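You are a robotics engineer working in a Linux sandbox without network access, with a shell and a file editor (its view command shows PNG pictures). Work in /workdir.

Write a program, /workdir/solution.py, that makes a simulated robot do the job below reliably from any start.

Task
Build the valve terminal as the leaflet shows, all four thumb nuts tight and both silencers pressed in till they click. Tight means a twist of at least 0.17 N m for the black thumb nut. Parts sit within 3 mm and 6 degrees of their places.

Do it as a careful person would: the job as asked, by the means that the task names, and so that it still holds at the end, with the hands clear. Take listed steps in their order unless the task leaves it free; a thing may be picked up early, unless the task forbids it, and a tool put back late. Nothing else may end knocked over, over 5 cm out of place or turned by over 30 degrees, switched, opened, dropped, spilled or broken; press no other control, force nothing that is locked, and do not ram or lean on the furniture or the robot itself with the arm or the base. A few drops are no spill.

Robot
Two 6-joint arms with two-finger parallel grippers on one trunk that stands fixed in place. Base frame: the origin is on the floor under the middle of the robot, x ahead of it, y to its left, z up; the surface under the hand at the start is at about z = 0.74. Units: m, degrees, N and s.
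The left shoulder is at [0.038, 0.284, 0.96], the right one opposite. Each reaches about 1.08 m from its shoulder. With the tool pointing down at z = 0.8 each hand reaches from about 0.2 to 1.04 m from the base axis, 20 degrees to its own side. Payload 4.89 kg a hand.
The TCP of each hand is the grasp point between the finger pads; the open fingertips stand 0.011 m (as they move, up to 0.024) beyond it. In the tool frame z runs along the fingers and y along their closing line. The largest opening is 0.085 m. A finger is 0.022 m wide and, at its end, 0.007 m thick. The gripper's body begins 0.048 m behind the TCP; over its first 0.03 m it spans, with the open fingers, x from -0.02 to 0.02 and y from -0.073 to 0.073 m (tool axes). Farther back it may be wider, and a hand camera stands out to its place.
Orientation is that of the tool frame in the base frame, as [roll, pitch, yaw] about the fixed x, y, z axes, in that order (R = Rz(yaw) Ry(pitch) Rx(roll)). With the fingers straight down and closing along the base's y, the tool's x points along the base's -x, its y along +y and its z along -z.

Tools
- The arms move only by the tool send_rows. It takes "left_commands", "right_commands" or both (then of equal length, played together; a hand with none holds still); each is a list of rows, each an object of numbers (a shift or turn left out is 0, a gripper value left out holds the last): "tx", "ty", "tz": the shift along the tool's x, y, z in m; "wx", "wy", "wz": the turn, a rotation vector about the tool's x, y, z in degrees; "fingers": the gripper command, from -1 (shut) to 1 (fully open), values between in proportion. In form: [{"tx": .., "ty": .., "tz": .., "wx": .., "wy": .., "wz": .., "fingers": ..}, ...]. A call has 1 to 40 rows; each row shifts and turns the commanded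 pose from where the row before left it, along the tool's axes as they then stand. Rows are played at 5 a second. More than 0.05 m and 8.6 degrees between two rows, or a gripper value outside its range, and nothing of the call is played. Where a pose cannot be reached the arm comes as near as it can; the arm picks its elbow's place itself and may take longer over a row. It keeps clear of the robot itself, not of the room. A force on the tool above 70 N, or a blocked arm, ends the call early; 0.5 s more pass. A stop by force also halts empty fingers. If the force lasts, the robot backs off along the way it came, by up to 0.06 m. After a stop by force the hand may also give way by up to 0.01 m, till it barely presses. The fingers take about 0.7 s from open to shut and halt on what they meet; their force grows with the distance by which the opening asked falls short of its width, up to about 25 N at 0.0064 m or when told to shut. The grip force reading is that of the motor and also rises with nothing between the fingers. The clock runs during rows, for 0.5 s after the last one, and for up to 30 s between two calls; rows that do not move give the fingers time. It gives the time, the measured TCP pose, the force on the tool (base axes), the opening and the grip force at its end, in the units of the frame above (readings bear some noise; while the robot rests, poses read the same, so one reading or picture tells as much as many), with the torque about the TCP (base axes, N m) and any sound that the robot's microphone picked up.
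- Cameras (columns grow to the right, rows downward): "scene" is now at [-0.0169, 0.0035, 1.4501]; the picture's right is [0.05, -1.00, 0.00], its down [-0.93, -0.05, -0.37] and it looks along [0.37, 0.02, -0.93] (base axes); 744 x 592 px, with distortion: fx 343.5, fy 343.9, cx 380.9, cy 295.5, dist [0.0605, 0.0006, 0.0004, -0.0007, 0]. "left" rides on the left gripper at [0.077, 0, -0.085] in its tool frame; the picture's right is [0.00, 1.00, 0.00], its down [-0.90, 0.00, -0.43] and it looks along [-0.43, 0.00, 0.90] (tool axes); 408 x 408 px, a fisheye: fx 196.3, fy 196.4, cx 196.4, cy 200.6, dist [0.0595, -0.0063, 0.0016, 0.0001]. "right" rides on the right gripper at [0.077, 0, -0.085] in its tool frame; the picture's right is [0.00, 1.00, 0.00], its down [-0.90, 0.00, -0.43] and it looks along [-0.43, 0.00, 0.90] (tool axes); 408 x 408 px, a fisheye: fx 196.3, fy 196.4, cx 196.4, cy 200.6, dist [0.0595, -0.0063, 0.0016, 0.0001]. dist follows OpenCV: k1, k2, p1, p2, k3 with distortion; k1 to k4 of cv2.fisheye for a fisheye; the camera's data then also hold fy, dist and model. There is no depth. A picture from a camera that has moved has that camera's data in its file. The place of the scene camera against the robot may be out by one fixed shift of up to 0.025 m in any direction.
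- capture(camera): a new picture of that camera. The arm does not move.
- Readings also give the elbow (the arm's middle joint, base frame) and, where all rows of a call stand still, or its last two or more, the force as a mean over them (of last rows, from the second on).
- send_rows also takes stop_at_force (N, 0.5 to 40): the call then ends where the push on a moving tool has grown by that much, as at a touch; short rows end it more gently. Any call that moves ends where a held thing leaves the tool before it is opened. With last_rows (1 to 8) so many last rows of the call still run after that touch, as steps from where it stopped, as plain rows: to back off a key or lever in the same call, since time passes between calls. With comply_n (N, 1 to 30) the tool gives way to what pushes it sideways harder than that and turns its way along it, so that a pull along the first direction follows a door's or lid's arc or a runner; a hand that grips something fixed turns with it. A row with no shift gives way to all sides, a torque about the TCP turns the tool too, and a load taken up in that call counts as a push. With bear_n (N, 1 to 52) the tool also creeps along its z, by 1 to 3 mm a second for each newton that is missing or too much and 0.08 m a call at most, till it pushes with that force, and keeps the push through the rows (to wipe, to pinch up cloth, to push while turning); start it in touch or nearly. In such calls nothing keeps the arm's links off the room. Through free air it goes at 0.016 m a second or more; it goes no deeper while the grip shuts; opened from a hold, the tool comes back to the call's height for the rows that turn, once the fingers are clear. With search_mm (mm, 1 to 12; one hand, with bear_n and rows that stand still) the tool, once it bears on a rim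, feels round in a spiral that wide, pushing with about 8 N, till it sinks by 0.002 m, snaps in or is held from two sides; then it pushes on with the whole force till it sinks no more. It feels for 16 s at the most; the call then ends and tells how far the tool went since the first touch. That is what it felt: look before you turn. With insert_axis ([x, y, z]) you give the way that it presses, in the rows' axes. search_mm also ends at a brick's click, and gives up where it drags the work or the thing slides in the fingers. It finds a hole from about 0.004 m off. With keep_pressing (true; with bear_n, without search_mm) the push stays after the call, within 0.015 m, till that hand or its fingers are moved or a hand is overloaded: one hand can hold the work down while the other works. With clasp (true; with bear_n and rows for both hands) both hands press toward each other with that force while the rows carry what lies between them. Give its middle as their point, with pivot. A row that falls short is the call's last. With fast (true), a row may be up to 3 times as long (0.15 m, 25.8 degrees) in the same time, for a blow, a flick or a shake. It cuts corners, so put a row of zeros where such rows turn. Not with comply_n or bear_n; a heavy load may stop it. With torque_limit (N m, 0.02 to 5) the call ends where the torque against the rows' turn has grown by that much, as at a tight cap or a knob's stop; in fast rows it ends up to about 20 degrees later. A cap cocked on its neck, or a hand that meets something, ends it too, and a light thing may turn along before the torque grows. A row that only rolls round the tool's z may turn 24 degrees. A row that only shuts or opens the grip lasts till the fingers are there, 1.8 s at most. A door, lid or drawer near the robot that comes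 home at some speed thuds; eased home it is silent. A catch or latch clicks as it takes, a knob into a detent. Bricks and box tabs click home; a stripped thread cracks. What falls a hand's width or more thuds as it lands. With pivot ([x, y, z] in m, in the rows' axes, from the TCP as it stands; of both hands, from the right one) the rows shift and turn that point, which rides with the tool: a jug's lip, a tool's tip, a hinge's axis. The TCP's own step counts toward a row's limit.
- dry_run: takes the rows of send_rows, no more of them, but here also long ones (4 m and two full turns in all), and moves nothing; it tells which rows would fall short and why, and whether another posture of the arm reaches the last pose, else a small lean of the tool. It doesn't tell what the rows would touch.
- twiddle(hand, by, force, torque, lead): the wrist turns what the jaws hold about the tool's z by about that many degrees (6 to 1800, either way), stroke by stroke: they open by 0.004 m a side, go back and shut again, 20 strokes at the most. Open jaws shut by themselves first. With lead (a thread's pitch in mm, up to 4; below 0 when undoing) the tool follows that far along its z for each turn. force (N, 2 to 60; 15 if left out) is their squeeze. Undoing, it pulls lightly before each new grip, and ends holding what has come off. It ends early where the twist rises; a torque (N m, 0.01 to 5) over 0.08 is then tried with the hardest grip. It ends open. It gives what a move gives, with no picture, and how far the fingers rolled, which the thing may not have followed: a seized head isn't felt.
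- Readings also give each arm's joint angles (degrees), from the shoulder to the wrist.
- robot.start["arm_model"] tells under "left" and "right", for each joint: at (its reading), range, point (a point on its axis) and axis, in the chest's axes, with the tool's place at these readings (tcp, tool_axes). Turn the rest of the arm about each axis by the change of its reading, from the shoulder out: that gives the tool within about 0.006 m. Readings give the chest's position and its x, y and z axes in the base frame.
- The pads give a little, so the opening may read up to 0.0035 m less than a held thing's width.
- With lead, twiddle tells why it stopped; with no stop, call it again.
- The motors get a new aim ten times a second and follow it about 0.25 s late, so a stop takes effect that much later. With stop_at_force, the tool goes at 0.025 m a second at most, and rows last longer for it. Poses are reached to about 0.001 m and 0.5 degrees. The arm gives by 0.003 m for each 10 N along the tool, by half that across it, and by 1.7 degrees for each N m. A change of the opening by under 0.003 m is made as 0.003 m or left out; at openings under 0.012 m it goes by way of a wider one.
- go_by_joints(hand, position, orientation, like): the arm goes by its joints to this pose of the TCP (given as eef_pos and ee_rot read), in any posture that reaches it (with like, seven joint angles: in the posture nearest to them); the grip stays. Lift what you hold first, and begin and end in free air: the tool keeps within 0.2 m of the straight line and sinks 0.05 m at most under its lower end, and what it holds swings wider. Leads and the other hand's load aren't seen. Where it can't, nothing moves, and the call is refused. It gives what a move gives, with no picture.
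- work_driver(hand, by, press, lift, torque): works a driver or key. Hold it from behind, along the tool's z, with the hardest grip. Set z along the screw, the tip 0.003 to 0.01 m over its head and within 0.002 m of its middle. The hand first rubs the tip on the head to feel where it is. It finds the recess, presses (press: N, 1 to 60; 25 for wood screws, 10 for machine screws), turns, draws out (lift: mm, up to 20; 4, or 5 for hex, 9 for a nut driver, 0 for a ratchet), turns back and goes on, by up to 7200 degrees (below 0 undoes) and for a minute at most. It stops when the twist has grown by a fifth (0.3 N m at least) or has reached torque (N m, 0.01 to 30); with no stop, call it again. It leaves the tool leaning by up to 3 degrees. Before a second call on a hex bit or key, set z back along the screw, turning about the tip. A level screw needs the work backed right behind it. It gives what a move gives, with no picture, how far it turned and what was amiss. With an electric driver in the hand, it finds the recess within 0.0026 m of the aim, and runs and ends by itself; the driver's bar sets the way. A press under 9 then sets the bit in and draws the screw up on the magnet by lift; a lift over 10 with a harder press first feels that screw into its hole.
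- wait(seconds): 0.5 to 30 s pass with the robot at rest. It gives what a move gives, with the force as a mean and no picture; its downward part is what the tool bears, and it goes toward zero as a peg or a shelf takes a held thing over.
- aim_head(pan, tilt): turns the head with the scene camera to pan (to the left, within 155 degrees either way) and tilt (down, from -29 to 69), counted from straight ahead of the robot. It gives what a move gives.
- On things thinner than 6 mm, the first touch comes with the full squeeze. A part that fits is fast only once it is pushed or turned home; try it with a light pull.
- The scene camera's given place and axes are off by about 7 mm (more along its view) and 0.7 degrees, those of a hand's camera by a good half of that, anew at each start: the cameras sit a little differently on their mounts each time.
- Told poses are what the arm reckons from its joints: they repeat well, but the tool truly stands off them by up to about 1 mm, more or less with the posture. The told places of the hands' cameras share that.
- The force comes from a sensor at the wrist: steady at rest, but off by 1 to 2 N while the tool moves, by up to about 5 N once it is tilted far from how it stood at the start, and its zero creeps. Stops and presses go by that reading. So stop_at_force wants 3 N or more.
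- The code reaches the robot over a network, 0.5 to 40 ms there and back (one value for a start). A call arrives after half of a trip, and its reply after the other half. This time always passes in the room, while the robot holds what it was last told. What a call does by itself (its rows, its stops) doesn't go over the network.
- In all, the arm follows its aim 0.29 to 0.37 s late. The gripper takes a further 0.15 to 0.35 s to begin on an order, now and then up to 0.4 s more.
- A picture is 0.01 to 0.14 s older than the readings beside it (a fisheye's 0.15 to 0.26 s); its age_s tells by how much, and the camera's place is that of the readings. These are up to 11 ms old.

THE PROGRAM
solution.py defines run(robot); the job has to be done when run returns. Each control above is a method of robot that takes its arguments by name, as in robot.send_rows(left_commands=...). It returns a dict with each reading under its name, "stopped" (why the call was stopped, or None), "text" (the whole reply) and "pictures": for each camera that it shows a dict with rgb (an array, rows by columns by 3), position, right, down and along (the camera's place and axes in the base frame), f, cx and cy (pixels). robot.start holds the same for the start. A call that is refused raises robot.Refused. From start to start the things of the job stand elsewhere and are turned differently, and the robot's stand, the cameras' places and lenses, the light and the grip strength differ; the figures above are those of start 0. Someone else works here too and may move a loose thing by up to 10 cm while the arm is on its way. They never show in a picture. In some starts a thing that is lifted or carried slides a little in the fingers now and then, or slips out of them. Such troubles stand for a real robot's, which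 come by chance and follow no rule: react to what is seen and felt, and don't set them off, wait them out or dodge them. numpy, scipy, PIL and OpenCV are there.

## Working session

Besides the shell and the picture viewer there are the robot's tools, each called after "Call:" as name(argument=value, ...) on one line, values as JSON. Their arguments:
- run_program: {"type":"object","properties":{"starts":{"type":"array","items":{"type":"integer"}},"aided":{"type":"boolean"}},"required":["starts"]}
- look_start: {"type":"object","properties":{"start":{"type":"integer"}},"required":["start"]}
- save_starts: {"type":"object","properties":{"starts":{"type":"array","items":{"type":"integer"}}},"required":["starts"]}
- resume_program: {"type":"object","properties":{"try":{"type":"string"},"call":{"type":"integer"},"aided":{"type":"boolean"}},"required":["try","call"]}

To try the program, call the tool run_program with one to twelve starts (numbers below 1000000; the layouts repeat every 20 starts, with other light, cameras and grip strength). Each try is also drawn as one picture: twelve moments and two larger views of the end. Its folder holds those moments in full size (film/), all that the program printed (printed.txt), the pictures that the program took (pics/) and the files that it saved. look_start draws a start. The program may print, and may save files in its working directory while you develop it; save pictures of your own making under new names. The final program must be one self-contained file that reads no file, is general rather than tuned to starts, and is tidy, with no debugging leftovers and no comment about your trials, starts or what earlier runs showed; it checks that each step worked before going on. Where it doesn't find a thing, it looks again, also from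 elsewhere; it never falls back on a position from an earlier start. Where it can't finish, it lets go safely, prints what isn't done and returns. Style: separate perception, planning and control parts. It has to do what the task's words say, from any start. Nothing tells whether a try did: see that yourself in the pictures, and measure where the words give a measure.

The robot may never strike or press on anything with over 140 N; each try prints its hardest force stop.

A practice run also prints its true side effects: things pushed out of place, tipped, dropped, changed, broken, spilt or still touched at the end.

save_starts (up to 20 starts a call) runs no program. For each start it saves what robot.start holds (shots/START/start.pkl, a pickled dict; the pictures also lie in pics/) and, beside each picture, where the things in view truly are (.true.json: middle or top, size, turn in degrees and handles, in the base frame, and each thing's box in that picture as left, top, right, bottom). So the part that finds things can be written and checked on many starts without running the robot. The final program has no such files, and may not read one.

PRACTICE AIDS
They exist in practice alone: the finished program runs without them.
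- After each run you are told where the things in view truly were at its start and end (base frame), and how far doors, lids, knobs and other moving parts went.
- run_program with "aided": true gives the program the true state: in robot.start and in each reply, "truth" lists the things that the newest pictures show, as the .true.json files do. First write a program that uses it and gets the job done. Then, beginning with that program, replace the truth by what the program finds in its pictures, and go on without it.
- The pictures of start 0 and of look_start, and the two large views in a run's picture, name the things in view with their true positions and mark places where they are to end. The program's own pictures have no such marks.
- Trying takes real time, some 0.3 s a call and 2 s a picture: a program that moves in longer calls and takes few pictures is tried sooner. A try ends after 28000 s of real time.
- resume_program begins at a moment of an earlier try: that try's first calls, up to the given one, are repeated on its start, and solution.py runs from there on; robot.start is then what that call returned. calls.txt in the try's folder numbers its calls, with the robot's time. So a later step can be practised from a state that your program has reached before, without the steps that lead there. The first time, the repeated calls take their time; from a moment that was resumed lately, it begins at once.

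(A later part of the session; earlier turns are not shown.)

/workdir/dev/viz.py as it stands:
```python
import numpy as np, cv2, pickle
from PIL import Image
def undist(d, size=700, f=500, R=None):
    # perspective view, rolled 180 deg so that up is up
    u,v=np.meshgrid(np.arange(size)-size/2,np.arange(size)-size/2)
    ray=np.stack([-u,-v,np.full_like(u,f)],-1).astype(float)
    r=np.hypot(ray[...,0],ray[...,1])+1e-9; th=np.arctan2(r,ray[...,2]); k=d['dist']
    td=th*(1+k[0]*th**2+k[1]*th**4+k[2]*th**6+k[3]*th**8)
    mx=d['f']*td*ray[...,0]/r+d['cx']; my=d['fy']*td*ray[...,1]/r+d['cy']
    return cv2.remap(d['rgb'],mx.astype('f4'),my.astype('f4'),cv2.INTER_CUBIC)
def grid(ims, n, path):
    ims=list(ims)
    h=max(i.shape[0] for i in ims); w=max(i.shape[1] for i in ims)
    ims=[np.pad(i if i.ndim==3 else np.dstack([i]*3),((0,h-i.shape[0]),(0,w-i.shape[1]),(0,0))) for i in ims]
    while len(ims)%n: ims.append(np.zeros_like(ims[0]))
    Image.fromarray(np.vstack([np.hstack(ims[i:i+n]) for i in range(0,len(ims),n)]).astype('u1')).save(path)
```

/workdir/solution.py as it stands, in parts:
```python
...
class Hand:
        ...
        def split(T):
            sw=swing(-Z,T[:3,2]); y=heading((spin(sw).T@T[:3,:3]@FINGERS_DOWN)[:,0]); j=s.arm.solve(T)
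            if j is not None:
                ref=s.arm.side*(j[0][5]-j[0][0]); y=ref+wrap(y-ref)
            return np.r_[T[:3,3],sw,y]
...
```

```bash
cd /workdir; cat tmp/truth_all.txt | cut -c1-170 | head -130; ls shots/5 shots/5/pics
```

```text
--- 0
   valve manifold [0.374, 0.023, 0.806] [0.29, 0.132, 0.109] -37.0 0 [0.752, 0.861] 
   blue valve [0.351, 0.46, 0.753] [0.026, 0.09, 0.044] 27.0 90 [0.74, 0.766] 
   solenoid coil [0.294, 0.363, 0.767] [0.028, 0.046, 0.03] -72.0 0 [0.752, 0.782] 
   green valve [0.424, 0.233, 0.774] [0.026, 0.09, 0.044] -21.0 0 [0.752, 0.796] 
   solenoid coil [0.351, 0.307, 0.767] [0.028, 0.046, 0.03] -71.0 0 [0.752, 0.782] 
   orange valve [0.518, 0.449, 0.77] [0.026, 0.09, 0.044] -41.0 12 [0.74, 0.801] 
   solenoid coil [0.339, 0.258, 0.767] [0.028, 0.046, 0.03] 92.0 0 [0.752, 0.782] 
   red blanking plate [0.391, -0.342, 0.76] [0.026, 0.09, 0.016] -95.0 0 [0.752, 0.768] 
   black thumb nut [0.284, -0.185, 0.759] [0.025, 0.025, 0.015] -81.0 0 [0.752, 0.767] 
   black thumb nut [0.237, -0.151, 0.759] [0.025, 0.025, 0.015] -178.0 0 [0.752, 0.767] 
   black thumb nut [0.244, -0.265, 0.759] [0.025, 0.025, 0.015] 146.0 0 [0.752, 0.767] 
   black thumb nut [0.482, -0.229, 0.759] [0.025, 0.025, 0.015] -90.0 0 [0.752, 0.767] 
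   white silencer [0.552, -0.222, 0.767] [0.018, 0.018, 0.055] 72.0 0 [0.74, 0.795] 
   white silencer [0.288, -0.343, 0.779] [0.018, 0.018, 0.055] -33.0 0 [0.752, 0.807] 
   valve terminal leaflet [0.738, -0.016, 0.873] [0.42, 0.193, 0.265] -90.0 0 [0.74, 1.005] 
   valve terminal board [0.383, 0.03, 0.755] [0.8, 0.32, 0.03] -90.0 0 [0.74, 0.77] 
--- 1
   valve manifold [0.52, 0.049, 0.806] [0.29, 0.132, 0.109] 96.0 0 [0.752, 0.861] 
   blue valve [0.656, 0.231, 0.774] [0.026, 0.09, 0.044] 141.0 0 [0.752, 0.796] 
   solenoid coil [0.522, 0.401, 0.767] [0.028, 0.046, 0.03] -25.0 0 [0.752, 0.782] 
   green valve [0.671, -0.032, 0.774] [0.026, 0.09, 0.044] 60.0 0 [0.752, 0.796] 
   solenoid coil [0.615, 0.39, 0.767] [0.028, 0.046, 0.03] -120.0 0 [0.752, 0.782] 
   orange valve [0.63, 0.479, 0.772] [0.026, 0.09, 0.044] -10.0 13 [0.74, 0.803] 
   solenoid coil [0.396, 0.191, 0.767] [0.028, 0.046, 0.03] 28.0 0 [0.752, 0.782] 
   red blanking plate [0.664, -0.321, 0.76] [0.026, 0.09, 0.016] -12.0 0 [0.752, 0.768] 
   black thumb nut [0.559, -0.26, 0.759] [0.025, 0.025, 0.015] -105.0 0 [0.752, 0.767] 
   black thumb nut [0.396, -0.032, 0.759] [0.025, 0.025, 0.015] -149.0 0 [0.752, 0.767] 
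   black thumb nut [0.59, -0.192, 0.759] [0.025, 0.025, 0.015] -157.0 0 [0.752, 0.767] 
   black thumb nut [0.438, -0.258, 0.759] [0.025, 0.025, 0.015] 144.0 0 [0.752, 0.767] 
   white silencer [0.465, -0.201, 0.779] [0.018, 0.018, 0.055] 4.0 0 [0.752, 0.807] 
   white silencer [0.687, 0.046, 0.779] [0.018, 0.018, 0.055] -78.0 0 [0.752, 0.807] 
   valve terminal leaflet [0.83, 0.185, 0.873] [0.42, 0.193, 0.265] -91.0 0 [0.74, 1.005] 
   valve terminal board [0.542, 0.063, 0.755] [0.8, 0.32, 0.03] -88.0 0 [0.74, 0.77] 
--- 2
   valve manifold [0.437, -0.139, 0.806] [0.29, 0.132, 0.109] -89.0 0 [0.752, 0.861] 
   blue valve [0.451, 0.136, 0.774] [0.026, 0.09, 0.044] -84.0 0 [0.752, 0.796] 
   solenoid coil [0.242, -0.149, 0.767] [0.028, 0.046, 0.03] -135.0 0 [0.752, 0.782] 
   green valve [0.333, 0.192, 0.774] [0.026, 0.09, 0.044] -87.0 0 [0.752, 0.796] 
   solenoid coil [0.242, 0.152, 0.767] [0.028, 0.046, 0.03] -39.0 0 [0.752, 0.782] 
   orange valve [0.472, 0.243, 0.774] [0.026, 0.09, 0.044] -22.0 0 [0.752, 0.796] 
   solenoid coil [0.54, 0.186, 0.767] [0.028, 0.046, 0.03] -97.0 0 [0.752, 0.782] 
   red blanking plate [0.416, -0.371, 0.76] [0.026, 0.09, 0.016] -46.0 0 [0.752, 0.768] 
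   black thumb nut [0.244, -0.068, 0.759] [0.025, 0.025, 0.015] -5.0 0 [0.752, 0.767] 
   black thumb nut [0.311, -0.167, 0.759] [0.025, 0.025, 0.015] 163.0 0 [0.752, 0.767] 
   black thumb nut [0.539, -0.281, 0.759] [0.025, 0.025, 0.015] 76.0 0 [0.752, 0.767] 
   black thumb nut [0.259, -0.239, 0.759] [0.025, 0.025, 0.015] 80.0 0 [0.752, 0.767] 
   white silencer [0.53, -0.157, 0.779] [0.018, 0.018, 0.055] -50.0 0 [0.752, 0.807] 
   white silencer [0.488, -0.546, 0.767] [0.018, 0.018, 0.055] -143.0 0 [0.74, 0.795] 
   valve terminal leaflet [0.672, -0.185, 0.873] [0.42, 0.193, 0.265] -91.0 0 [0.74, 1.005] 
   valve terminal board [0.387, -0.141, 0.755] [0.8, 0.32, 0.03] -89.0 0 [0.74, 0.77] 
--- 3
   valve manifold [0.583, 0.08, 0.806] [0.29, 0.132, 0.109] -90.0 0 [0.752, 0.861] 
   blue valve [0.634, 0.297, 0.774] [0.026, 0.09, 0.044] 95.0 0 [0.752, 0.796] 
   solenoid coil [0.592, 0.347, 0.767] [0.028, 0.046, 0.03] 80.0 0 [0.752, 0.782] 
   green valve [0.409, 0.226, 0.774] [0.026, 0.09, 0.044] -141.0 0 [0.752, 0.796] 
   solenoid coil [0.487, 0.235, 0.767] [0.028, 0.046, 0.03] -177.0 0 [0.752, 0.782] 
   orange valve [0.461, 0.31, 0.774] [0.026, 0.09, 0.044] -100.0 0 [0.752, 0.796] 
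   solenoid coil [0.435, 0.117, 0.767] [0.028, 0.046, 0.03] 107.0 0 [0.752, 0.782] 
   red blanking plate [0.393, -0.116, 0.76] [0.026, 0.09, 0.016] -26.0 0 [0.752, 0.768] 
   black thumb nut [0.451, -0.33, 0.752] [0.025, 0.025, 0.015] 111.0 55 [0.735, 0.769] 
   black thumb nut [0.632, -0.279, 0.759] [0.025, 0.025, 0.015] 34.0 0 [0.752, 0.767] 
   black thumb nut [0.544, -0.132, 0.759] [0.025, 0.025, 0.015] 15.0 0 [0.752, 0.767] 
   black thumb nut [0.487, 0.019, 0.759] [0.025, 0.025, 0.015] 36.0 0 [0.752, 0.767] 
   white silencer [0.688, -0.165, 0.779] [0.018, 0.018, 0.055] -88.0 0 [0.752, 0.807] 
   white silencer [0.406, -0.015, 0.779] [0.018, 0.018, 0.055] 77.0 0 [0.752, 0.807] 
   valve terminal board [0.533, 0.08, 0.755] [0.8, 0.32, 0.03] -90.0 0 [0.74, 0.77] 
   valve terminal leaflet [0.864, 0.011, 0.873] [0.42, 0.193, 0.265] -83.0 0 [0.74, 1.005] 
--- 4
   valve manifold [0.583, 0.08, 0.806] [0.29, 0.132, 0.109] -90.0 0 [0.752, 0.861] 
   blue valve [0.473, 0.285, 0.774] [0.026, 0.09, 0.044] 71.0 0 [0.752, 0.796] 
   solenoid coil [0.482, 0.503, 0.754] [0.028, 0.046, 0.03] -38.0 90 [0.74, 0.768] 
   green valve [0.465, 0.069, 0.774] [0.026, 0.09, 0.044] 178.0 0 [0.752, 0.796] 
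   solenoid coil [0.723, 0.241, 0.754] [0.028, 0.046, 0.03] -87.0 90 [0.74, 0.768] 
   orange valve [0.661, 0.465, 0.774] [0.026, 0.09, 0.044] -69.0 0 [0.752, 0.796] 
   solenoid coil [0.397, 0.208, 0.767] [0.028, 0.046, 0.03] -163.0 0 [0.752, 0.782] 
   red blanking plate [0.522, -0.253, 0.76] [0.026, 0.09, 0.016] 3.0 0 [0.752, 0.768] 
   black thumb nut [0.703, 0.064, 0.75] [0.025, 0.025, 0.015] -65.0 32 [0.735, 0.765] 
   black thumb nut [0.447, -0.232, 0.759] [0.025, 0.025, 0.015] -123.0 0 [0.752, 0.767] 
   black thumb nut [0.394, 0.031, 0.759] [0.025, 0.025, 0.015] 122.0 0 [0.752, 0.767] 
   black thumb nut [0.445, 0.143, 0.759] [0.025, 0.025, 0.015] 93.0 0 [0.752, 0.767] 
   white silencer [0.415, -0.184, 0.779] [0.018, 0.018, 0.055] -141.0 0 [0.752, 0.807] 
   white silencer [0.397, -0.135, 0.779] [0.018, 0.018, 0.055] -161.0 0 [0.752, 0.807] 
   valve terminal leaflet [0.88, 0.18, 0.873] [0.42, 0.193, 0.265] -93.0 0 [0.74, 1.005] 
   valve terminal board [0.533, 0.08, 0.755] [0.8, 0.32, 0.03] -90.0 0 [0.74, 0.77] 
--- 5
   valve manifold [0.433, -0.02, 0.806] [0.29, 0.132, 0.109] -90.0 0 [0.752, 0.861] 
   blue valve [0.532, 0.296, 0.774] [0.026, 0.09, 0.044] -2.0 0 [0.752, 0.796] 
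   solenoid coil [0.251, 0.268, 0.767] [0.028, 0.046, 0.03] 50.0 0 [0.752, 0.782] 
   green valve [0.402, 0.236, 0.774] [0.026, 0.09, 0.044] -25.0 0 [0.752, 0.796] 
   solenoid coil [0.286, 0.111, 0.767] [0.028, 0.046, 0.03] -18.0 0 [0.752, 0.782] 
   orange valve [0.308, 0.358, 0.774] [0.026, 0.09, 0.044] -99.0 0 [0.752, 0.796] 
   solenoid coil [0.391, 0.394, 0.763] [0.028, 0.046, 0.03] -172.0 18 [0.74, 0.785] 
   red blanking plate [0.264, -0.238, 0.76] [0.026, 0.09, 0.016] -136.0 0 [0.752, 0.768] 
   black thumb nut [0.277, -0.367, 0.759] [0.025, 0.025, 0.015] -152.0 0 [0.752, 0.767] 
   black thumb nut [0.49, -0.218, 0.759] [0.025, 0.025, 0.015] -17.0 0 [0.752, 0.767] 
   black thumb nut [0.556, -0.362, 0.75] [0.025, 0.025, 0.015] 121.0 24 [0.736, 0.764] 
   black thumb nut [0.328, -0.15, 0.759] [0.025, 0.025, 0.015] 0.0 0 [0.752, 0.767] 
   white silencer [0.279, -0.104, 0.779] [0.018, 0.018, 0.055] -164.0 0 [0.752, 0.807] 
   white silencer [0.524, -0.309, 0.779] [0.018, 0.018, 0.055] 52.0 0 [0.752, 0.807] 
   valve terminal leaflet [0.686, -0.097, 0.873] [0.42, 0.193, 0.265] -92.0 0 [0.74, 1.005] 
   valve terminal board [0.383, -0.02, 0.755] [0.8, 0.32, 0.03] -90.0 0 [0.74, 0.77] 
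--- 6
   valve manifold [0.482, 0.031, 0.806] [0.29, 0.132, 0.109] -89.0 0 [0.752, 0.861] 
   blue valve [0.632, 0.339, 0.753] [0.026, 0.09, 0.044] -158.0 90 [0.74, 0.766] 
   solenoid coil [0.287, 0.301, 0.767] [0.028, 0.046, 0.03] 23.0 0 [0.752, 0.782] 
   green valve [0.435, 0.237, 0.774] [0.026, 0.09, 0.044] 77.0 0 [0.752, 0.796] 
   solenoid coil [0.364, 0.451, 0.76] [0.028, 0.046, 0.03] -33.0 23 [0.736, 0.784] 
   orange valve [0.462, 0.299, 0.774] [0.026, 0.09, 0.044] -91.0 0 [0.752, 0.796] 
   solenoid coil [0.295, 0.187, 0.767] [0.028, 0.046, 0.03] 153.0 0 [0.752, 0.782] 
   red blanking plate [0.335, 0.027, 0.76] [0.026, 0.09, 0.016] 18.0 0 [0.752, 0.768] 
   black thumb nut [0.324, -0.346, 0.759] [0.025, 0.025, 0.015] 118.0 0 [0.752, 0.767] 
   black thumb nut [0.558, -0.227, 0.759] [0.025, 0.025, 0.015] 123.0 0 [0.752, 0.767] 
   black thumb nut [0.493, -0.316, 0.759] [0.025, 0.025, 0.015] -175.0 0 [0.752, 0.767] 
   black thumb nut [0.603, -0.1, 0.752] [0.025, 0.025, 0.015] -63.0 55 [0.733, 0.771] 
   white silencer [0.329, -0.09, 0.779] [0.018, 0.018, 0.055] 27.0 0 [0.752, 0.807] 
   white silencer [0.413, -0.407, 0.749] [0.018, 0.018, 0.055] -4.0 90 [0.738, 0.759] 
   valve terminal leaflet [0.772, 0.012, 0.873] [0.42, 0.193, 0.265] -86.0 0 [0.74, 1.005] 
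   valve terminal board [0.432, 0.031, 0.755] [0.8, 0.32, 0.03] -89.0 0 [0.74, 0.77] 
--- 7
   valve manifold [0.439, -0.016, 0.806] [0.29, 0.132, 0.109] 20.0 0 [0.752, 0.861] 
   blue valve [0.428, 0.213, 0.774] [0.026, 0.09, 0.044] -5.0 0 [0.752, 0.796] 
   solenoid coil [0.333, 0.193, 0.767] [0.028, 0.046, 0.03] -101.0 0 [0.752, 0.782] 
   green valve [0.583, 0.157, 0.774] [0.026, 0.09, 0.044] -128.0 0 [0.752, 0.796] 
   solenoid coil [0.451, 0.355, 0.767] [0.028, 0.046, 0.03] 135.0 0 [0.752, 0.782] 
   orange valve [0.356, 0.334, 0.774] [0.026, 0.09, 0.044] 91.0 0 [0.752, 0.796] 
   solenoid coil [0.495, 0.177, 0.767] [0.028, 0.046, 0.03] 22.0 0 [0.752, 0.782] 
   red blanking plate [0.463, -0.403, 0.76] [0.026, 0.09, 0.016] 116.0 0 [0.752, 0.768] 
   black thumb nut [0.525, -0.189, 0.759] [0.025, 0.025, 0.015] -21.0 0 [0.752, 0.767] 
   black thumb nut [0.468, -0.294, 0.759] [0.025, 0.025, 0.015] -67.0 0 [0.752, 0.767] 
shots/5:
pics
start.pkl

shots/5/pics:
000_left.json
000_left.png
000_left.true.json
000_right.json
000_right.png
000_right.true.json
000_scene.json
000_scene.png
000_scene.true.json
```

```bash
cd /workdir/dev; python -c "
import pickle,numpy as np,cv2
from viz import *
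S=pickle.load(open('../runs/007_start5/shots.pkl','rb'))
print([(i,s['tag']) for i,s in enumerate(S)])
ims=[s['rgb'][::-1,::-1] for s in S if s['tag'] in ('hover','shut','up','over')]
grid(ims,4,'../tmp/inhand.png')
"
```

```text
[(0, 'man'), (1, 'man'), (2, 'man'), (3, 'man'), (4, 'hover'), (5, 'at'), (6, 'shut'), (7, 'up'), (8, 'over'), (9, 'after'), (10, 'hover'), (11, 'at'), (12, 'shut'), (13, 'up'), (14, 'over'), (15, 'after'), (16, 'hover'), (17, 'at'), (18, 'shut'), (19, 'up'), (20, 'over'), (21, 'after'), (22, 'after'), (23, 'after'), (24, 'after'), (25, 'after'), (26, 'after'), (27, 'hover'), (28, 'at'), (29, 'shut'), (30, 'up'), (31, 'over'), (32, 'after'), (33, 'after'), (34, 'after'), (35, 'after'), (36, 'after')]
```

View /workdir/tmp/inhand.png

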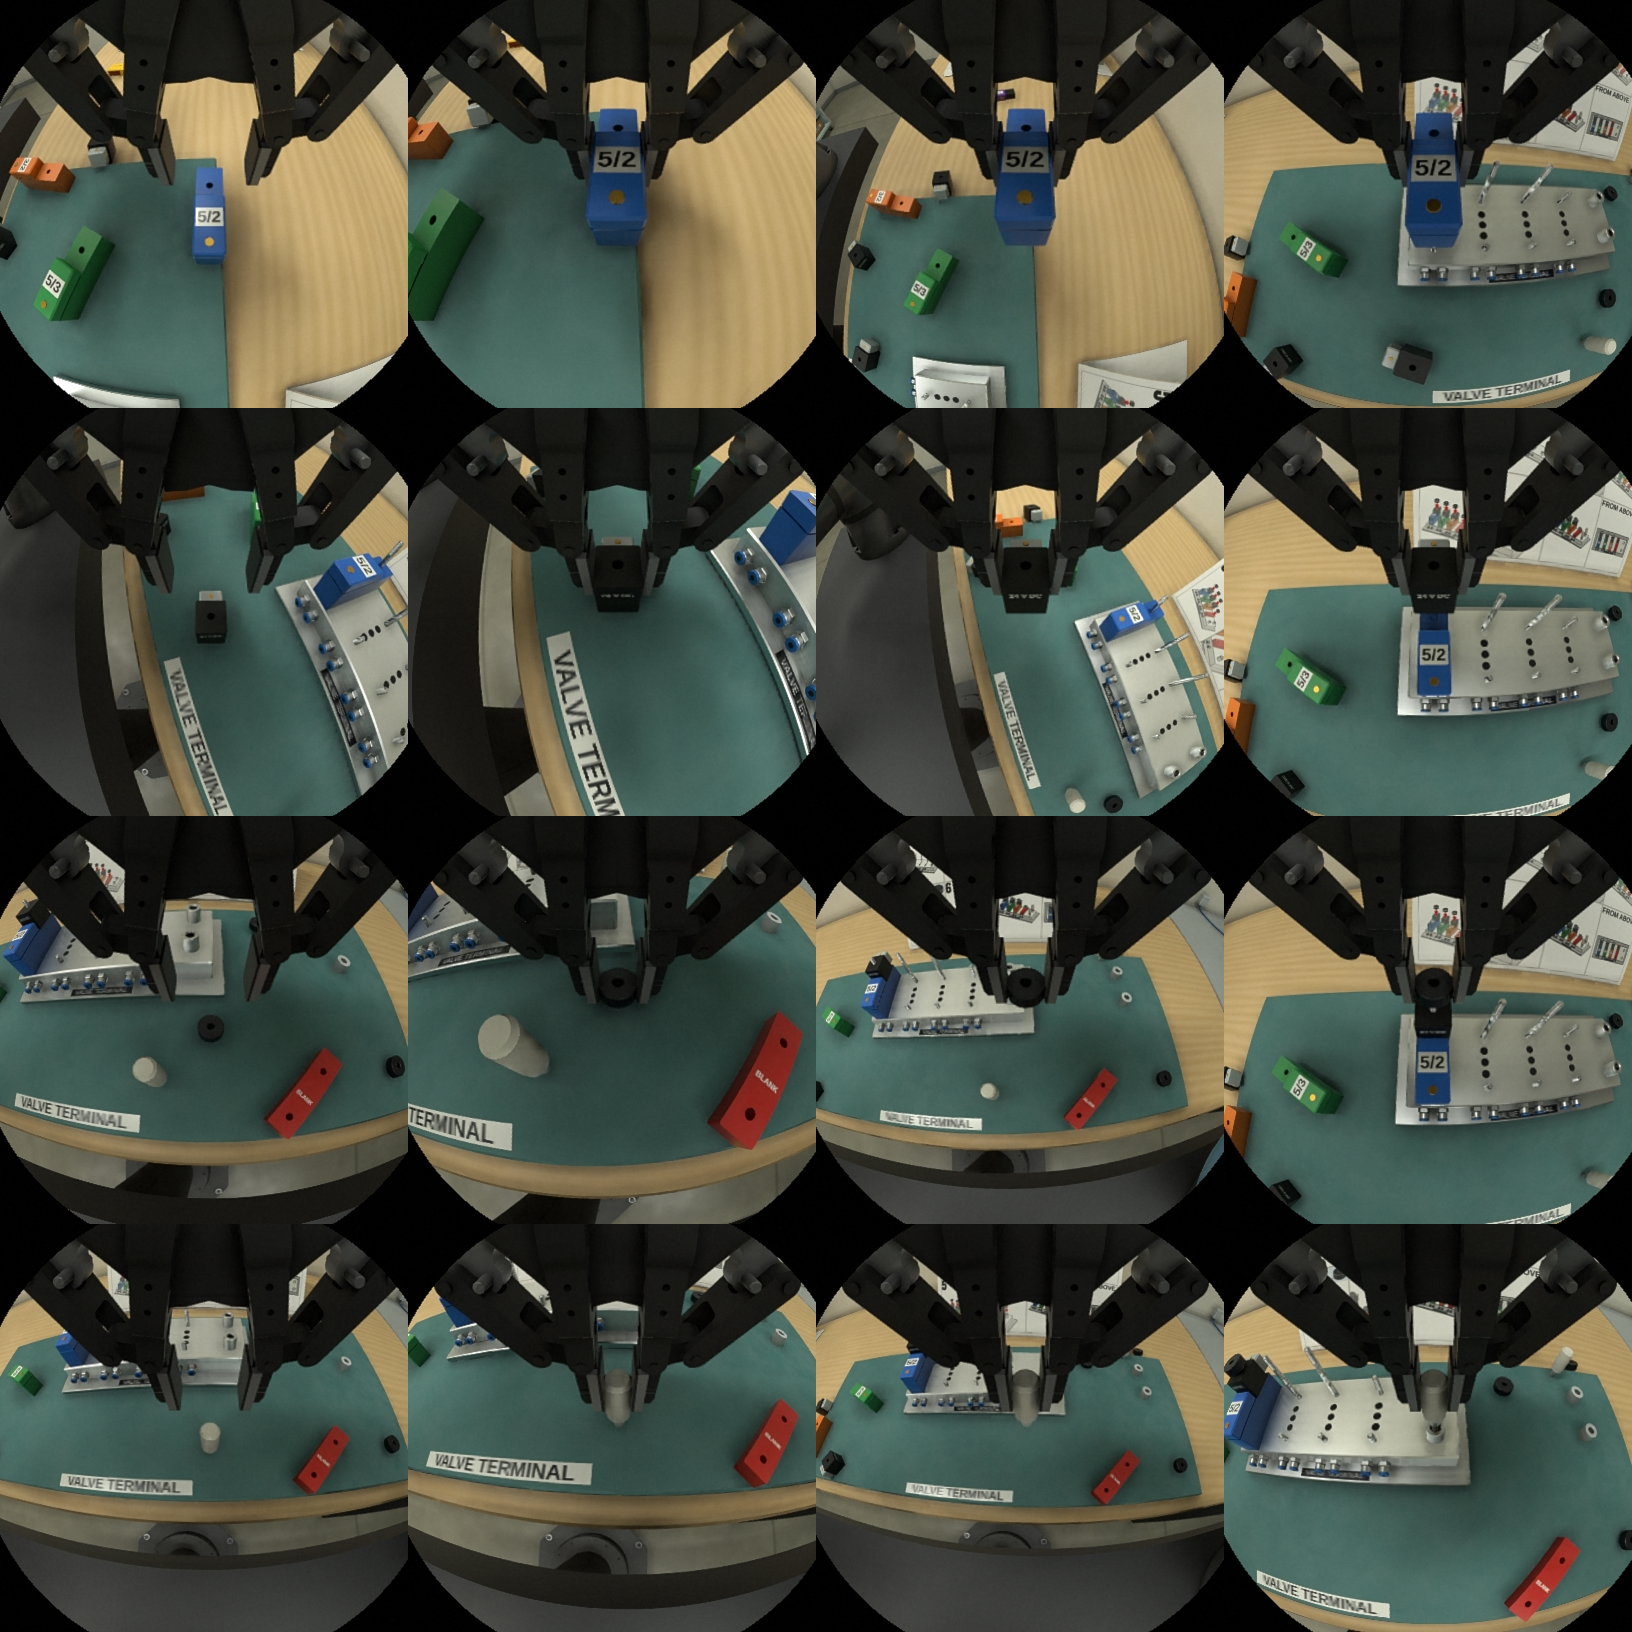

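```bash
cd /workdir; cut -c1-150 runs/007_start5/calls.txt | sed -n '1,6p;60,100p'; sed -n 131,400p tmp/truth_all.txt | grep -E "^---|manifold|board|leaflet" | cut -c1-110
```

```text
1 3.3 s send_rows
2 7.2 s send_rows
3 7.2 s capture
4 10.8 s send_rows
5 10.8 s capture
6 14.3 s send_rows
60 78.3 s send_rows
61 78.3 s capture
62 98.8 s twiddle
63 98.8 s capture
64 128.4 s twiddle
65 128.4 s capture
66 193.3 s twiddle
67 193.3 s capture
68 252.0 s twiddle
69 252.0 s capture
70 253.5 s send_rows
71 253.5 s capture
72 254.4 s send_rows
73 256.6 s send_rows
74 258.2 s send_rows
75 258.2 s capture
76 259.8 s send_rows
77 259.8 s capture
78 261.3 s send_rows
79 261.3 s capture
80 263.2 s send_rows
81 263.3 s capture
82 264.6 s send_rows
83 266.1 s send_rows
84 267.4 s send_rows
85 267.4 s capture
86 270.5 s send_rows
87 270.5 s capture
88 272.2 s send_rows
89 272.2 s capture
90 273.9 s send_rows
91 273.9 s capture
92 275.7 s send_rows
93 275.7 s capture
94 277.4 s send_rows
95 278.9 s send_rows
96 278.9 s capture
   valve terminal leaflet [0.79, -0.084, 0.873] [0.42, 0.193, 0.265] -100.0 0 [0.74, 1.005] 
   valve terminal board [0.451, -0.037, 0.755] [0.8, 0.32, 0.03] -93.0 0 [0.74, 0.77] 
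--- 8
   valve manifold [0.512, 0.051, 0.806] [0.29, 0.132, 0.109] 174.0 0 [0.752, 0.861] 
   valve terminal leaflet [0.817, -0.076, 0.873] [0.42, 0.193, 0.265] -97.0 0 [0.74, 1.005] 
   valve terminal board [0.483, 0.01, 0.755] [0.8, 0.32, 0.03] -89.0 0 [0.74, 0.77] 
--- 9
   valve manifold [0.49, -0.023, 0.805] [0.29, 0.132, 0.109] 178.0 1 [0.75, 0.861] 
   valve terminal leaflet [0.789, -0.027, 0.873] [0.42, 0.193, 0.265] -86.0 0 [0.74, 1.005] 
   valve terminal board [0.433, 0.03, 0.755] [0.8, 0.32, 0.03] -90.0 0 [0.74, 0.77] 
--- 10
   valve manifold [0.736, -0.053, 0.806] [0.29, 0.132, 0.109] -89.0 0 [0.752, 0.861] 
   valve terminal board [0.686, -0.054, 0.755] [0.8, 0.32, 0.03] -89.0 0 [0.74, 0.77] 
--- 11
   valve manifold [0.662, 0.079, 0.806] [0.29, 0.132, 0.109] 84.0 0 [0.752, 0.861] 
   valve terminal board [0.586, 0.105, 0.755] [0.8, 0.32, 0.03] -90.0 0 [0.74, 0.77] 
--- 12
   valve manifold [0.429, -0.015, 0.806] [0.29, 0.132, 0.109] -90.0 0 [0.752, 0.861] 
   valve terminal leaflet [0.728, -0.08, 0.873] [0.42, 0.193, 0.265] -87.0 0 [0.74, 1.005] 
   valve terminal board [0.379, -0.015, 0.755] [0.8, 0.32, 0.03] -90.0 0 [0.74, 0.77] 
--- 13
   valve manifold [0.745, 0.017, 0.806] [0.29, 0.132, 0.109] -89.0 0 [0.752, 0.861] 
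   valve terminal board [0.695, 0.016, 0.755] [0.8, 0.32, 0.03] -89.0 0 [0.74, 0.77] 
--- 14
   valve manifold [0.475, -0.092, 0.806] [0.29, 0.132, 0.109] 176.0 0 [0.752, 0.861] 
   valve terminal leaflet [0.785, -0.014, 0.873] [0.42, 0.193, 0.265] -91.0 0 [0.74, 1.005] 
   valve terminal board [0.46, -0.034, 0.755] [0.8, 0.32, 0.03] -90.0 0 [0.74, 0.77] 
--- 15
   valve manifold [0.433, 0.03, 0.806] [0.29, 0.132, 0.109] -90.0 0 [0.752, 0.861] 
   valve terminal board [0.383, 0.03, 0.755] [0.8, 0.32, 0.03] -90.0 0 [0.74, 0.77] 
   valve terminal leaflet [0.73, 0.08, 0.873] [0.42, 0.193, 0.265] -91.0 0 [0.74, 1.005] 
--- 16
   valve manifold [0.708, 0.023, 0.806] [0.29, 0.132, 0.109] 89.0 0 [0.752, 0.861] 
   valve terminal board [0.649, 0.087, 0.755] [0.8, 0.32, 0.03] -89.0 0 [0.74, 0.77] 
--- 17
   valve manifold [0.595, -0.069, 0.806] [0.29, 0.132, 0.109] -80.0 0 [0.752, 0.861] 
   valve terminal board [0.493, -0.058, 0.755] [0.8, 0.32, 0.03] -92.0 0 [0.74, 0.77] 
   valve terminal leaflet [0.821, -0.123, 0.873] [0.42, 0.193, 0.265] -85.0 0 [0.74, 1.005] 
--- 18
   valve manifold [0.445, -0.017, 0.806] [0.29, 0.132, 0.109] 105.0 0 [0.752, 0.861] 
   valve terminal leaflet [0.752, 0.007, 0.873] [0.42, 0.193, 0.265] -93.0 0 [0.74, 1.005] 
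   valve terminal board [0.433, -0.02, 0.755] [0.8, 0.32, 0.03] -90.0 0 [0.74, 0.77] 
--- 19
   valve manifold [0.794, -0.023, 0.806] [0.29, 0.132, 0.109] -90.0 0 [0.752, 0.861] 
   valve terminal board [0.744, -0.023, 0.755] [0.8, 0.32, 0.03] -90.0 0 [0.74, 0.77] 
```

```bash
cd /workdir/dev; cat > ex6.py <<'EOF'
def run(robot):
    np.set_printoptions(precision=4,suppress=True,linewidth=200)
    now=dict(robot.start)
    def send(rows,tag,**o):
        r=robot.send_rows(left_commands=rows,**o); now.update(r)
        extra=[l[:200] for l in r['text'].split('\n') if not l.startswith(('left','right','chest','head','t:'))]
        print(tag,'t',r['t'],r['left_eef_pos'],r['left_ee_rot'],'j7',r['left_joint angles'][6],'F',r['left_force'],'M',r['left_torque'],'w',r['left_width'],r['left_grasp_force'],extra)
        return r
    def tr():
        d=robot.capture(camera='left'); print('    truth',[(t['centre'],t['yaw'],t['tilt'],t['foot_top_z']) for t in d['truth'] if t['name']=='valve manifold' or t['name']=='black thumb nut' and t['centre'][2]>0.8])
    f=lambda w:2*w/0.085-1
    def roll(a,step=24,tz=0):
        n=int(np.ceil(abs(a)/step)); return [dict(wz=a/n,tz=tz/n) for _ in range(n)]
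    print(now['left_joint angles'], 'arm_model' in now)
    send([dict(fingers=f(0.033))],'open'); send(roll(-120),'back'); tr()
    for k in range(10):
        send([dict(fingers=f(0.0215))],'shut')
        r=send(roll(288,tz=0.0008),'turn',torque_limit=0.1)
        if r['stopped']: break
        send([dict(fingers=f(0.033))]+roll(-288),'open+back')
        if k in (0,3): tr()
    send([{},{},{}],'rest'); tr()
    send([dict(fingers=f(0.033))]+roll(-(144-now['left_joint angles'][6])),'open+back')
    send([dict(fingers=-1)],'shut')
    for k in range(14):
        send(roll(3 if k<8 else 10,3)+[{},{}],'creep')
        if k in(7,13): tr()
    send([dict(fingers=f(0.033))],'open'); send([dict(tz=-0.04)]*2+[{},{}],'up'); tr()
EOF
cat src/a_geom.py ex6.py > ../solution.py
```

```text
(no output)
```

Call:
resume_program(try="007_start5", call=60, aided=true)

```text
start 5: the program ran to its end; ended at 175 s after 51 calls; force stops 0; side effects: none; picture: runs/008_start5/film.png
truly, at the start (base frame, m): valve manifold middle [0.433, -0.02, 0.806], turned -90.0 degrees; blue valve middle [0.532, 0.296, 0.774], turned -2.0 degrees; solenoid coil middle [0.251, 0.268, 0.767], turned 50.0 degrees; green valve middle [0.402, 0.236, 0.774], turned -25.0 degrees; solenoid coil middle [0.286, 0.111, 0.767], turned -18.0 degrees; orange valve middle [0.308, 0.358, 0.774], turned -99.0 degrees; solenoid coil middle [0.391, 0.394, 0.763], turned -172.0 degrees; red blanking plate middle [0.264, -0.238, 0.76], turned -136.0 degrees; black thumb nut middle [0.277, -0.367, 0.759], turned -152.0 degrees; black thumb nut middle [0.49, -0.218, 0.759], turned -17.0 degrees; black thumb nut middle [0.556, -0.362, 0.75], turned 121.0 degrees; black thumb nut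 middle [0.328, -0.15, 0.759], turned 0.0 degrees; white silencer middle [0.279, -0.104, 0.779], turned -164.0 degrees; white silencer middle [0.524, -0.309, 0.779], turned 52.0 degrees; valve terminal leaflet middle [0.686, -0.097, 0.873], turned -92.0 degrees; valve terminal board middle [0.383, -0.02, 0.755], turned -90.0 degrees
truly, at the end (base frame, m): valve manifold middle [0.433, -0.02, 0.806], turned -90.0 degrees; blue valve middle [0.433, 0.085, 0.812], turned -90.0 degrees; solenoid coil middle [0.251, 0.268, 0.767], turned 50.0 degrees; green valve middle [0.402, 0.236, 0.774], turned -25.0 degrees; solenoid coil middle [0.464, 0.084, 0.835], turned -90.0 degrees; orange valve middle [0.308, 0.358, 0.774], turned -99.0 degrees; solenoid coil middle [0.39, 0.395, 0.76], turned -172.0 degrees; red blanking plate middle [0.264, -0.238, 0.76], turned -136.0 degrees; black thumb nut middle [0.277, -0.367, 0.759], turned -152.0 degrees; black thumb nut middle [0.49, -0.218, 0.759], turned -17.0 degrees; black thumb nut middle [0.556, -0.362, 0.75], turned 122.0 degrees; black thumb nut middle [0.457, 0.084, 0.857], turned -30.0 degrees; white silencer middle [0.279, -0.104, 0.779], turned -164.0 degrees; white silencer middle [0.524, -0.309, 0.779], turned 52.0 degrees; valve terminal board middle [0.383, -0.02, 0.755], turned -90.0 degrees; valve terminal leaflet middle [0.686, -0.097, 0.873], turned -92.0 degrees
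, 0.6] M [0.07, 0.0, 0.0] w 0.0332 0.1 []
shut t 148.2 [0.4568, 0.084, 0.8752] [179.9, -0.2, -60.9] j7 144.3 F [0.1, -1.1, 0.6] M [0.18, 0.02, 0.0] w 0.024 26.0 []
creep t 149.5 [0.4568, 0.084, 0.8752] [179.9, -0.2, -63.8] j7 141.4 F [0.8, 0.2, 0.4] M [-0.01, 0.04, 0.04] w 0.024 25.8 []
creep t 150.8 [0.4568, 0.084, 0.8752] [179.9, -0.3, -66.8] j7 138.4 F [0.0, -0.4, -0.1] M [0.03, 0.0, 0.05] w 0.024 25.6 []
creep t 152.1 [0.4568, 0.084, 0.8752] [179.9, -0.3, -69.8] j7 135.4 F [0.5, 0.0, 0.5] M [-0.01, 0.0, 0.06] w 0.024 26.0 []
creep t 153.4 [0.4568, 0.084, 0.8752] [179.9, -0.4, -72.8] j7 132.4 F [0.0, 0.1, 0.6] M [-0.01, 0.03, 0.05] w 0.024 26.1 []
creep t 154.8 [0.4568, 0.084, 0.8752] [179.9, -0.4, -75.7] j7 129.4 F [-0.5, -0.9, 0.4] M [0.09, -0.05, 0.06] w 0.024 25.7 []
creep t 156.1 [0.4568, 0.084, 0.8752] [179.9, -0.4, -78.6] j7 126.5 F [-0.7, 0.6, 0.8] M [-0.06, 0.01, 0.08] w 0.024 26.3 []
creep t 157.4 [0.4568, 0.0839, 0.8752] [179.9, -0.2, -81.8] j7 123.4 F [0.8, -0.8, 0.0] M [0.06, 0.07, 0.07] w 0.024 25.9 []
creep t 158.7 [0.4568, 0.0839, 0.8752] [179.9, -0.2, -84.8] j7 120.4 F [1.3, -0.6, 0.7] M [0.13, 0.1, 0.09] w 0.024 25.8 []
    truth [([0.433, -0.02, 0.806], -90.0, 0, [0.752, 0.861]), ([0.457, 0.084, 0.857], -9.0, 0, [0.85, 0.865])]
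creep t 160.6 [0.4568, 0.0839, 0.8751] [179.8, -0.2, -94.7] j7 110.4 F [1.2, -0.5, 0.3] M [0.0, 0.04, 0.17] w 0.024 25.7 []
creep t 162.5 [0.4568, 0.0841, 0.875] [179.8, -0.3, -104.4] j7 100.7 F [0.0, 0.4, 0.6] M [0.01, 0.08, 0.3] w 0.0243 26.2 []
creep t 165.3 [0.4569, 0.0843, 0.8745] [179.8, -0.3, -114.7] j7 90.5 F [0.2, -0.5, -2.4] M [0.02, -0.06, 0.12] w 0.0248 25.7 []
creep t 167.2 [0.4571, 0.0844, 0.8743] [179.9, -0.3, -124.7] j7 80.5 F [0.2, -0.6, -3.4] M [-0.02, 0.07, 0.1] w 0.0248 26.0 []
creep t 169.2 [0.4572, 0.0844, 0.8744] [179.9, -0.3, -134.4] j7 70.7 F [-0.6, 0.1, -2.3] M [0.0, -0.07, 0.19] w 0.024 25.7 []
creep t 171.1 [0.4573, 0.0844, 0.8743] [-180.0, -0.2, -144.6] j7 60.6 F [3.0, -0.5, -3.2] M [0.01, -0.02, 0.19] w 0.0248 26.0 []
    truth [([0.433, -0.02, 0.806], -90.0, 0, [0.752, 0.861]), ([0.457, 0.084, 0.857], -30.0, 0, [0.85, 0.865])]
open t 173.9 [0.4572, 0.0845, 0.8731] [-180.0, -0.2, -145.1] j7 60.1 F [0.5, -0.5, 0.3] M [0.07, 0.06, 0.01] w 0.0335 0.0 []
up t 175.4 [0.457, 0.0843, 0.9557] [-180.0, -0.2, -145.1] j7 60.1 F [0.4, 0.0, 0.1] M [-0.01, 0.06, -0.01] w 0.0335 0.0 []
    truth [([0.433, -0.02, 0.806], -90.0, 0, [0.752, 0.861]), ([0.457, 0.084, 0.857], -30.0, 0, [0.85, 0.865])]
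```

```bash
cd /workdir; cut -c1-330 runs/008_start5/printed.txt | head -40
```

```text
[25.2, 13.3, 0.0, 115.8, 129.2, 89.8, 25.2] True
open t 80.1 [0.4568, 0.0841, 0.8844] [-179.7, 0.0, 180.0] j7 25.2 F [0.3, -0.5, 0.2] M [0.05, 0.03, 0.01] w 0.0327 0.1 []
back t 81.8 [0.4568, 0.0841, 0.8844] [-180.0, -0.3, -59.8] j7 145.4 F [0.4, 0.1, 0.3] M [-0.02, 0.04, 0.01] w 0.0327 0.1 []
    truth [([0.433, -0.02, 0.806], -90.0, 0, [0.752, 0.861]), ([0.457, 0.084, 0.863], 3.0, 0, [0.856, 0.871])]
shut t 83.1 [0.4567, 0.084, 0.8844] [-180.0, -0.3, -59.8] j7 145.5 F [0.5, 0.1, -0.1] M [-0.01, 0.05, 0.01] w 0.0248 8.3 []
turn t 86.2 [0.4567, 0.0839, 0.8839] [180.0, 0.1, 12.1] j7 -142.6 F [0.4, 0.2, 0.5] M [0.02, 0.07, 0.03] w 0.0248 7.2 []
open+back t 89.9 [0.4568, 0.0839, 0.884] [180.0, -0.2, -60.0] j7 145.3 F [0.3, 0.1, 0.1] M [-0.02, 0.05, 0.01] w 0.0335 0.1 []
    truth [([0.433, -0.02, 0.806], -90.0, 0, [0.752, 0.861]), ([0.457, 0.084, 0.863], 76.0, 0, [0.855, 0.87])]
shut t 91.3 [0.4567, 0.0838, 0.8841] [180.0, -0.2, -59.9] j7 145.4 F [-0.3, -0.1, 0.3] M [-0.04, 0.05, 0.02] w 0.024 6.2 []
turn t 94.4 [0.457, 0.0841, 0.883] [-180.0, 0.1, 12.2] j7 -142.6 F [-0.2, -0.2, 3.2] M [0.04, -0.03, 0.03] w 0.0243 5.8 []
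open+back t 98.2 [0.4567, 0.0846, 0.8822] [-180.0, -0.3, -59.7] j7 145.5 F [0.3, -0.3, 0.2] M [0.05, 0.05, 0.0] w 0.0327 0.1 []
shut t 99.5 [0.4567, 0.0845, 0.8822] [179.9, -0.3, -59.6] j7 145.6 F [0.0, -0.1, 0.0] M [0.0, 0.01, 0.01] w 0.0248 7.7 []
turn t 102.6 [0.4566, 0.084, 0.8814] [179.8, 0.1, 12.2] j7 -142.6 F [-0.3, 0.1, 0.0] M [-0.01, -0.05, 0.03] w 0.0248 7.6 []
open+back t 106.1 [0.4564, 0.0839, 0.8813] [-180.0, -0.1, -59.7] j7 145.6 F [0.4, -0.1, -0.1] M [0.01, 0.05, 0.01] w 0.0335 0.0 []
shut t 107.2 [0.4565, 0.084, 0.8814] [-180.0, -0.1, -59.7] j7 145.6 F [0.7, 0.4, 0.1] M [0.0, 0.01, 0.0] w 0.0243 7.2 []
turn t 110.7 [0.4568, 0.0843, 0.8804] [179.7, 0.1, 11.8] j7 -143.0 F [0.0, -0.1, 2.9] M [0.03, -0.01, 0.02] w 0.024 6.8 []
open+back t 114.4 [0.4567, 0.0842, 0.88] [-180.0, -0.1, -59.9] j7 145.5 F [0.0, 0.3, 0.2] M [-0.05, 0.0, 0.01] w 0.0327 0.1 []
    truth [([0.433, -0.02, 0.806], -90.0, 0, [0.752, 0.861]), ([0.457, 0.084, 0.86], -62.0, 0, [0.853, 0.868])]
shut t 115.7 [0.4568, 0.0843, 0.8801] [-180.0, -0.1, -59.8] j7 145.5 F [0.3, 0.2, 0.4] M [-0.02, 0.02, 0.01] w 0.0248 7.3 []
turn t 118.8 [0.4567, 0.0841, 0.8792] [179.8, 0.1, 12.1] j7 -142.6 F [0.3, 0.1, 0.7] M [-0.01, 0.02, 0.02] w 0.0248 7.5 []
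open+back t 122.5 [0.4566, 0.084, 0.8789] [-179.9, 0.0, -59.9] j7 145.5 F [0.3, 0.0, 0.1] M [0.0, 0.06, 0.0] w 0.0335 0.0 []
shut t 124.0 [0.4567, 0.084, 0.8789] [-179.9, 0.0, -59.9] j7 145.5 F [0.8, 0.2, 0.3] M [-0.02, 0.07, -0.01] w 0.0243 6.8 []
turn t 127.1 [0.457, 0.0839, 0.8779] [179.7, 0.0, 12.0] j7 -142.8 F [0.2, -0.2, 0.9] M [-0.01, -0.02, 0.02] w 0.024 6.7 []
open+back t 130.8 [0.4568, 0.0839, 0.8776] [179.9, 0.0, -59.6] j7 145.6 F [0.3, -0.1, 0.2] M [0.01, 0.04, 0.0] w 0.0327 0.1 []
shut t 132.2 [0.4568, 0.0839, 0.8776] [179.9, 0.0, -60.0] j7 145.2 F [0.5, 0.2, 0.2] M [-0.03, 0.08, 0.0] w 0.0248 7.2 []
turn t 135.2 [0.4567, 0.0841, 0.8766] [179.7, -0.2, 12.2] j7 -142.5 F [-0.5, 0.2, 3.0] M [0.08, 0.03, 0.03] w 0.0248 7.2 []
open+back t 138.8 [0.4566, 0.0841, 0.8765] [-180.0, 0.0, -59.9] j7 145.4 F [0.0, 0.1, 0.5] M [-0.03, -0.01, 0.02] w 0.0335 0.0 []
shut t 140.1 [0.4568, 0.0842, 0.8765] [-180.0, 0.0, -59.9] j7 145.4 F [0.5, 0.7, 0.2] M [0.0, -0.04, -0.01] w 0.0243 7.1 []
turn t 142.4 [0.4568, 0.0841, 0.8748] [-179.8, 0.1, 126.2] j7 -28.6 F [0.9, -0.1, 0.2] M [0.0, 0.07, -0.01] w 0.0248 7.1 ['stopped in row 10 (left hand): the torque grew by the amount asked; the commanded pose is now the measured one']
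rest t 143.7 [0.4568, 0.0841, 0.8748] [-179.8, 0.1, 128.1] j7 -26.7 F [0.6, -0.4, 0.5] M [0.05, 0.08, 0.01] w 0.0248 7.1 []
    truth [([0.433, -0.02, 0.806], -90.0, 0, [0.752, 0.861]), ([0.457, 0.084, 0.857], 15.0, 0, [0.85, 0.865])]
open+back t 146.7 [0.4569, 0.084, 0.8752] [179.9, -0.2, -60.9] j7 144.3 F [0.0, -0.5, 0.6] M [0.07, 0.0, 0.0] w 0.0332 0.1 []
shut t 148.2 [0.4568, 0.084, 0.8752] [179.9, -0.2, -60.9] j7 144.3 F [0.1, -1.1, 0.6] M [0.18, 0.02, 0.0] w 0.024 26.0 []
creep t 149.5 [0.4568, 0.084, 0.8752] [179.9, -0.2, -63.8] j7 141.4 F [0.8, 0.2, 0.4] M [-0.01, 0.04, 0.04] w 0.024 25.8 []
creep t 150.8 [0.4568, 0.084, 0.8752] [179.9, -0.3, -66.8] j7 138.4 F [0.0, -0.4, -0.1] M [0.03, 0.0, 0.05] w 0.024 25.6 []
creep t 152.1 [0.4568, 0.084, 0.8752] [179.9, -0.3, -69.8] j7 135.4 F [0.5, 0.0, 0.5] M [-0.01, 0.0, 0.06] w 0.024 26.0 []
creep t 153.4 [0.4568, 0.084, 0.8752] [179.9, -0.4, -72.8] j7 132.4 F [0.0, 0.1, 0.6] M [-0.01, 0.03, 0.05] w 0.024 26.1 []
creep t 154.8 [0.4568, 0.084, 0.8752] [179.9, -0.4, -75.7] j7 129.4 F [-0.5, -0.9, 0.4] M [0.09, -0.05, 0.06] w 0.024 25.7 []
creep t 156.1 [0.4568, 0.084, 0.8752] [179.9, -0.4, -78.6] j7 126.5 F [-0.7, 0.6, 0.8] M [-0.06, 0.01, 0.08] w 0.024 26.3 []
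creep t 157.4 [0.4568, 0.0839, 0.8752] [179.9, -0.2, -81.8] j7 123.4 F [0.8, -0.8, 0.0] M [0.06, 0.07, 0.07] w 0.024 25.9 []
```

```bash
cd /workdir/dev; python -c "
import pickle,numpy as np,cv2
from viz import *
from PIL import Image
ims=[np.array(Image.open(f'../shots/{s}/pics/000_scene.png').convert('RGB').resize((496,395),Image.LANCZOS)) for s in range(20)]
import glob
ims=[pickle.load(open(f'../shots/{s}/start.pkl','rb'))['pictures']['scene']['rgb'] for s in range(20)]
grid([cv2.resize(i,(496,395),interpolation=cv2.INTER_AREA) for i in ims],4,'../tmp/all_scene.png')
for r in ('003_start5','004_start6','005_start5','006_start5'):
    S=pickle.load(open(f'../runs/{r}/shots.pkl','rb')); print(r,[(i,s['cam'][0],s['tag']) for i,s in enumerate(S)])
"
```

```text
003_start5 [(0, 'l', 'leaf'), (1, 'l', 'leaf'), (2, 'l', 'leaf'), (3, 'l', 'leaf'), (4, 'l', 'leaf'), (5, 'l', 'leaf'), (6, 'l', 'leaf'), (7, 'l', 'leaf'), (8, 'l', 'leaf'), (9, 'l', 'man'), (10, 'l', 'man'), (11, 'l', 'man'), (12, 'l', 'man'), (13, 'l', 'man'), (14, 'l', 'man'), (15, 'l', 'man'), (16, 'l', 'man')]
004_start6 [(0, 'l', 'man'), (1, 'l', 'man'), (2, 'l', 'man'), (3, 'l', 'man'), (4, 'l', 'man'), (5, 'l', 'man'), (6, 'l', 'green valve'), (7, 'l', 'green valve'), (8, 'l', 'green valve'), (9, 'l', 'blue valve'), (10, 'l', 'blue valve'), (11, 'l', 'blue valve'), (12, 'l', 'solenoid coil'), (13, 'l', 'solenoid coil'), (14, 'l', 'solenoid coil'), (15, 'l', 'red blanking plate'), (16, 'l', 'red blanking plate'), (17, 'l', 'red blanking plate'), (18, 'r', 'black thumb nut'), (19, 'r', 'black thumb nut'), (20, 'r', 'white silencer'), (21, 'r', 'white silencer'), (22, 'r', 'white silencer'), (23, 'r', 'white silencer')]
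005_start5 [(0, 'l', 'man'), (1, 'l', 'man'), (2, 'l', 'man'), (3, 'l', 'man'), (4, 'l', 'man'), (5, 'l', 'man'), (6, 'l', 'man'), (7, 'r', 'man'), (8, 'r', 'man'), (9, 'r', 'man'), (10, 'r', 'man'), (11, 'r', 'man'), (12, 'r', 'man'), (13, 'r', 'man'), (14, 'l', 'grip'), (15, 'l', 'grip'), (16, 'l', 'grip'), (17, 'l', 'grip'), (18, 'l', 'grip'), (19, 'l', 'grip'), (20, 'l', 'grip'), (21, 'r', 'own'), (22, 'r', 'own'), (23, 'r', 'own'), (24, 'r', 'own'), (25, 'r', 'own'), (26, 'r', 'own'), (27, 'r', 'own'), (28, 'r', 'coil'), (29, 'r', 'coil'), (30, 'r', 'coil'), (31, 'r', 'coil'), (32, 'r', 'coil'), (33, 'r', 'nut'), (34, 'r', 'nut'), (35, 'r', 'nut'), (36, 'r', 'tnut'), (37, 'r', 'tnut'), (38, 'r', 'tnut'), (39, 'r', 'tnut')]
006_start5 [(0, 'l', 'man'), (1, 'l', 'man'), (2, 'l', 'man'), (3, 'l', 'man'), (4, 'l', 'hover'), (5, 'l', 'at'), (6, 'l', 'shut'), (7, 'l', 'up'), (8, 'l', 'over'), (9, 'l', 'over')]
```

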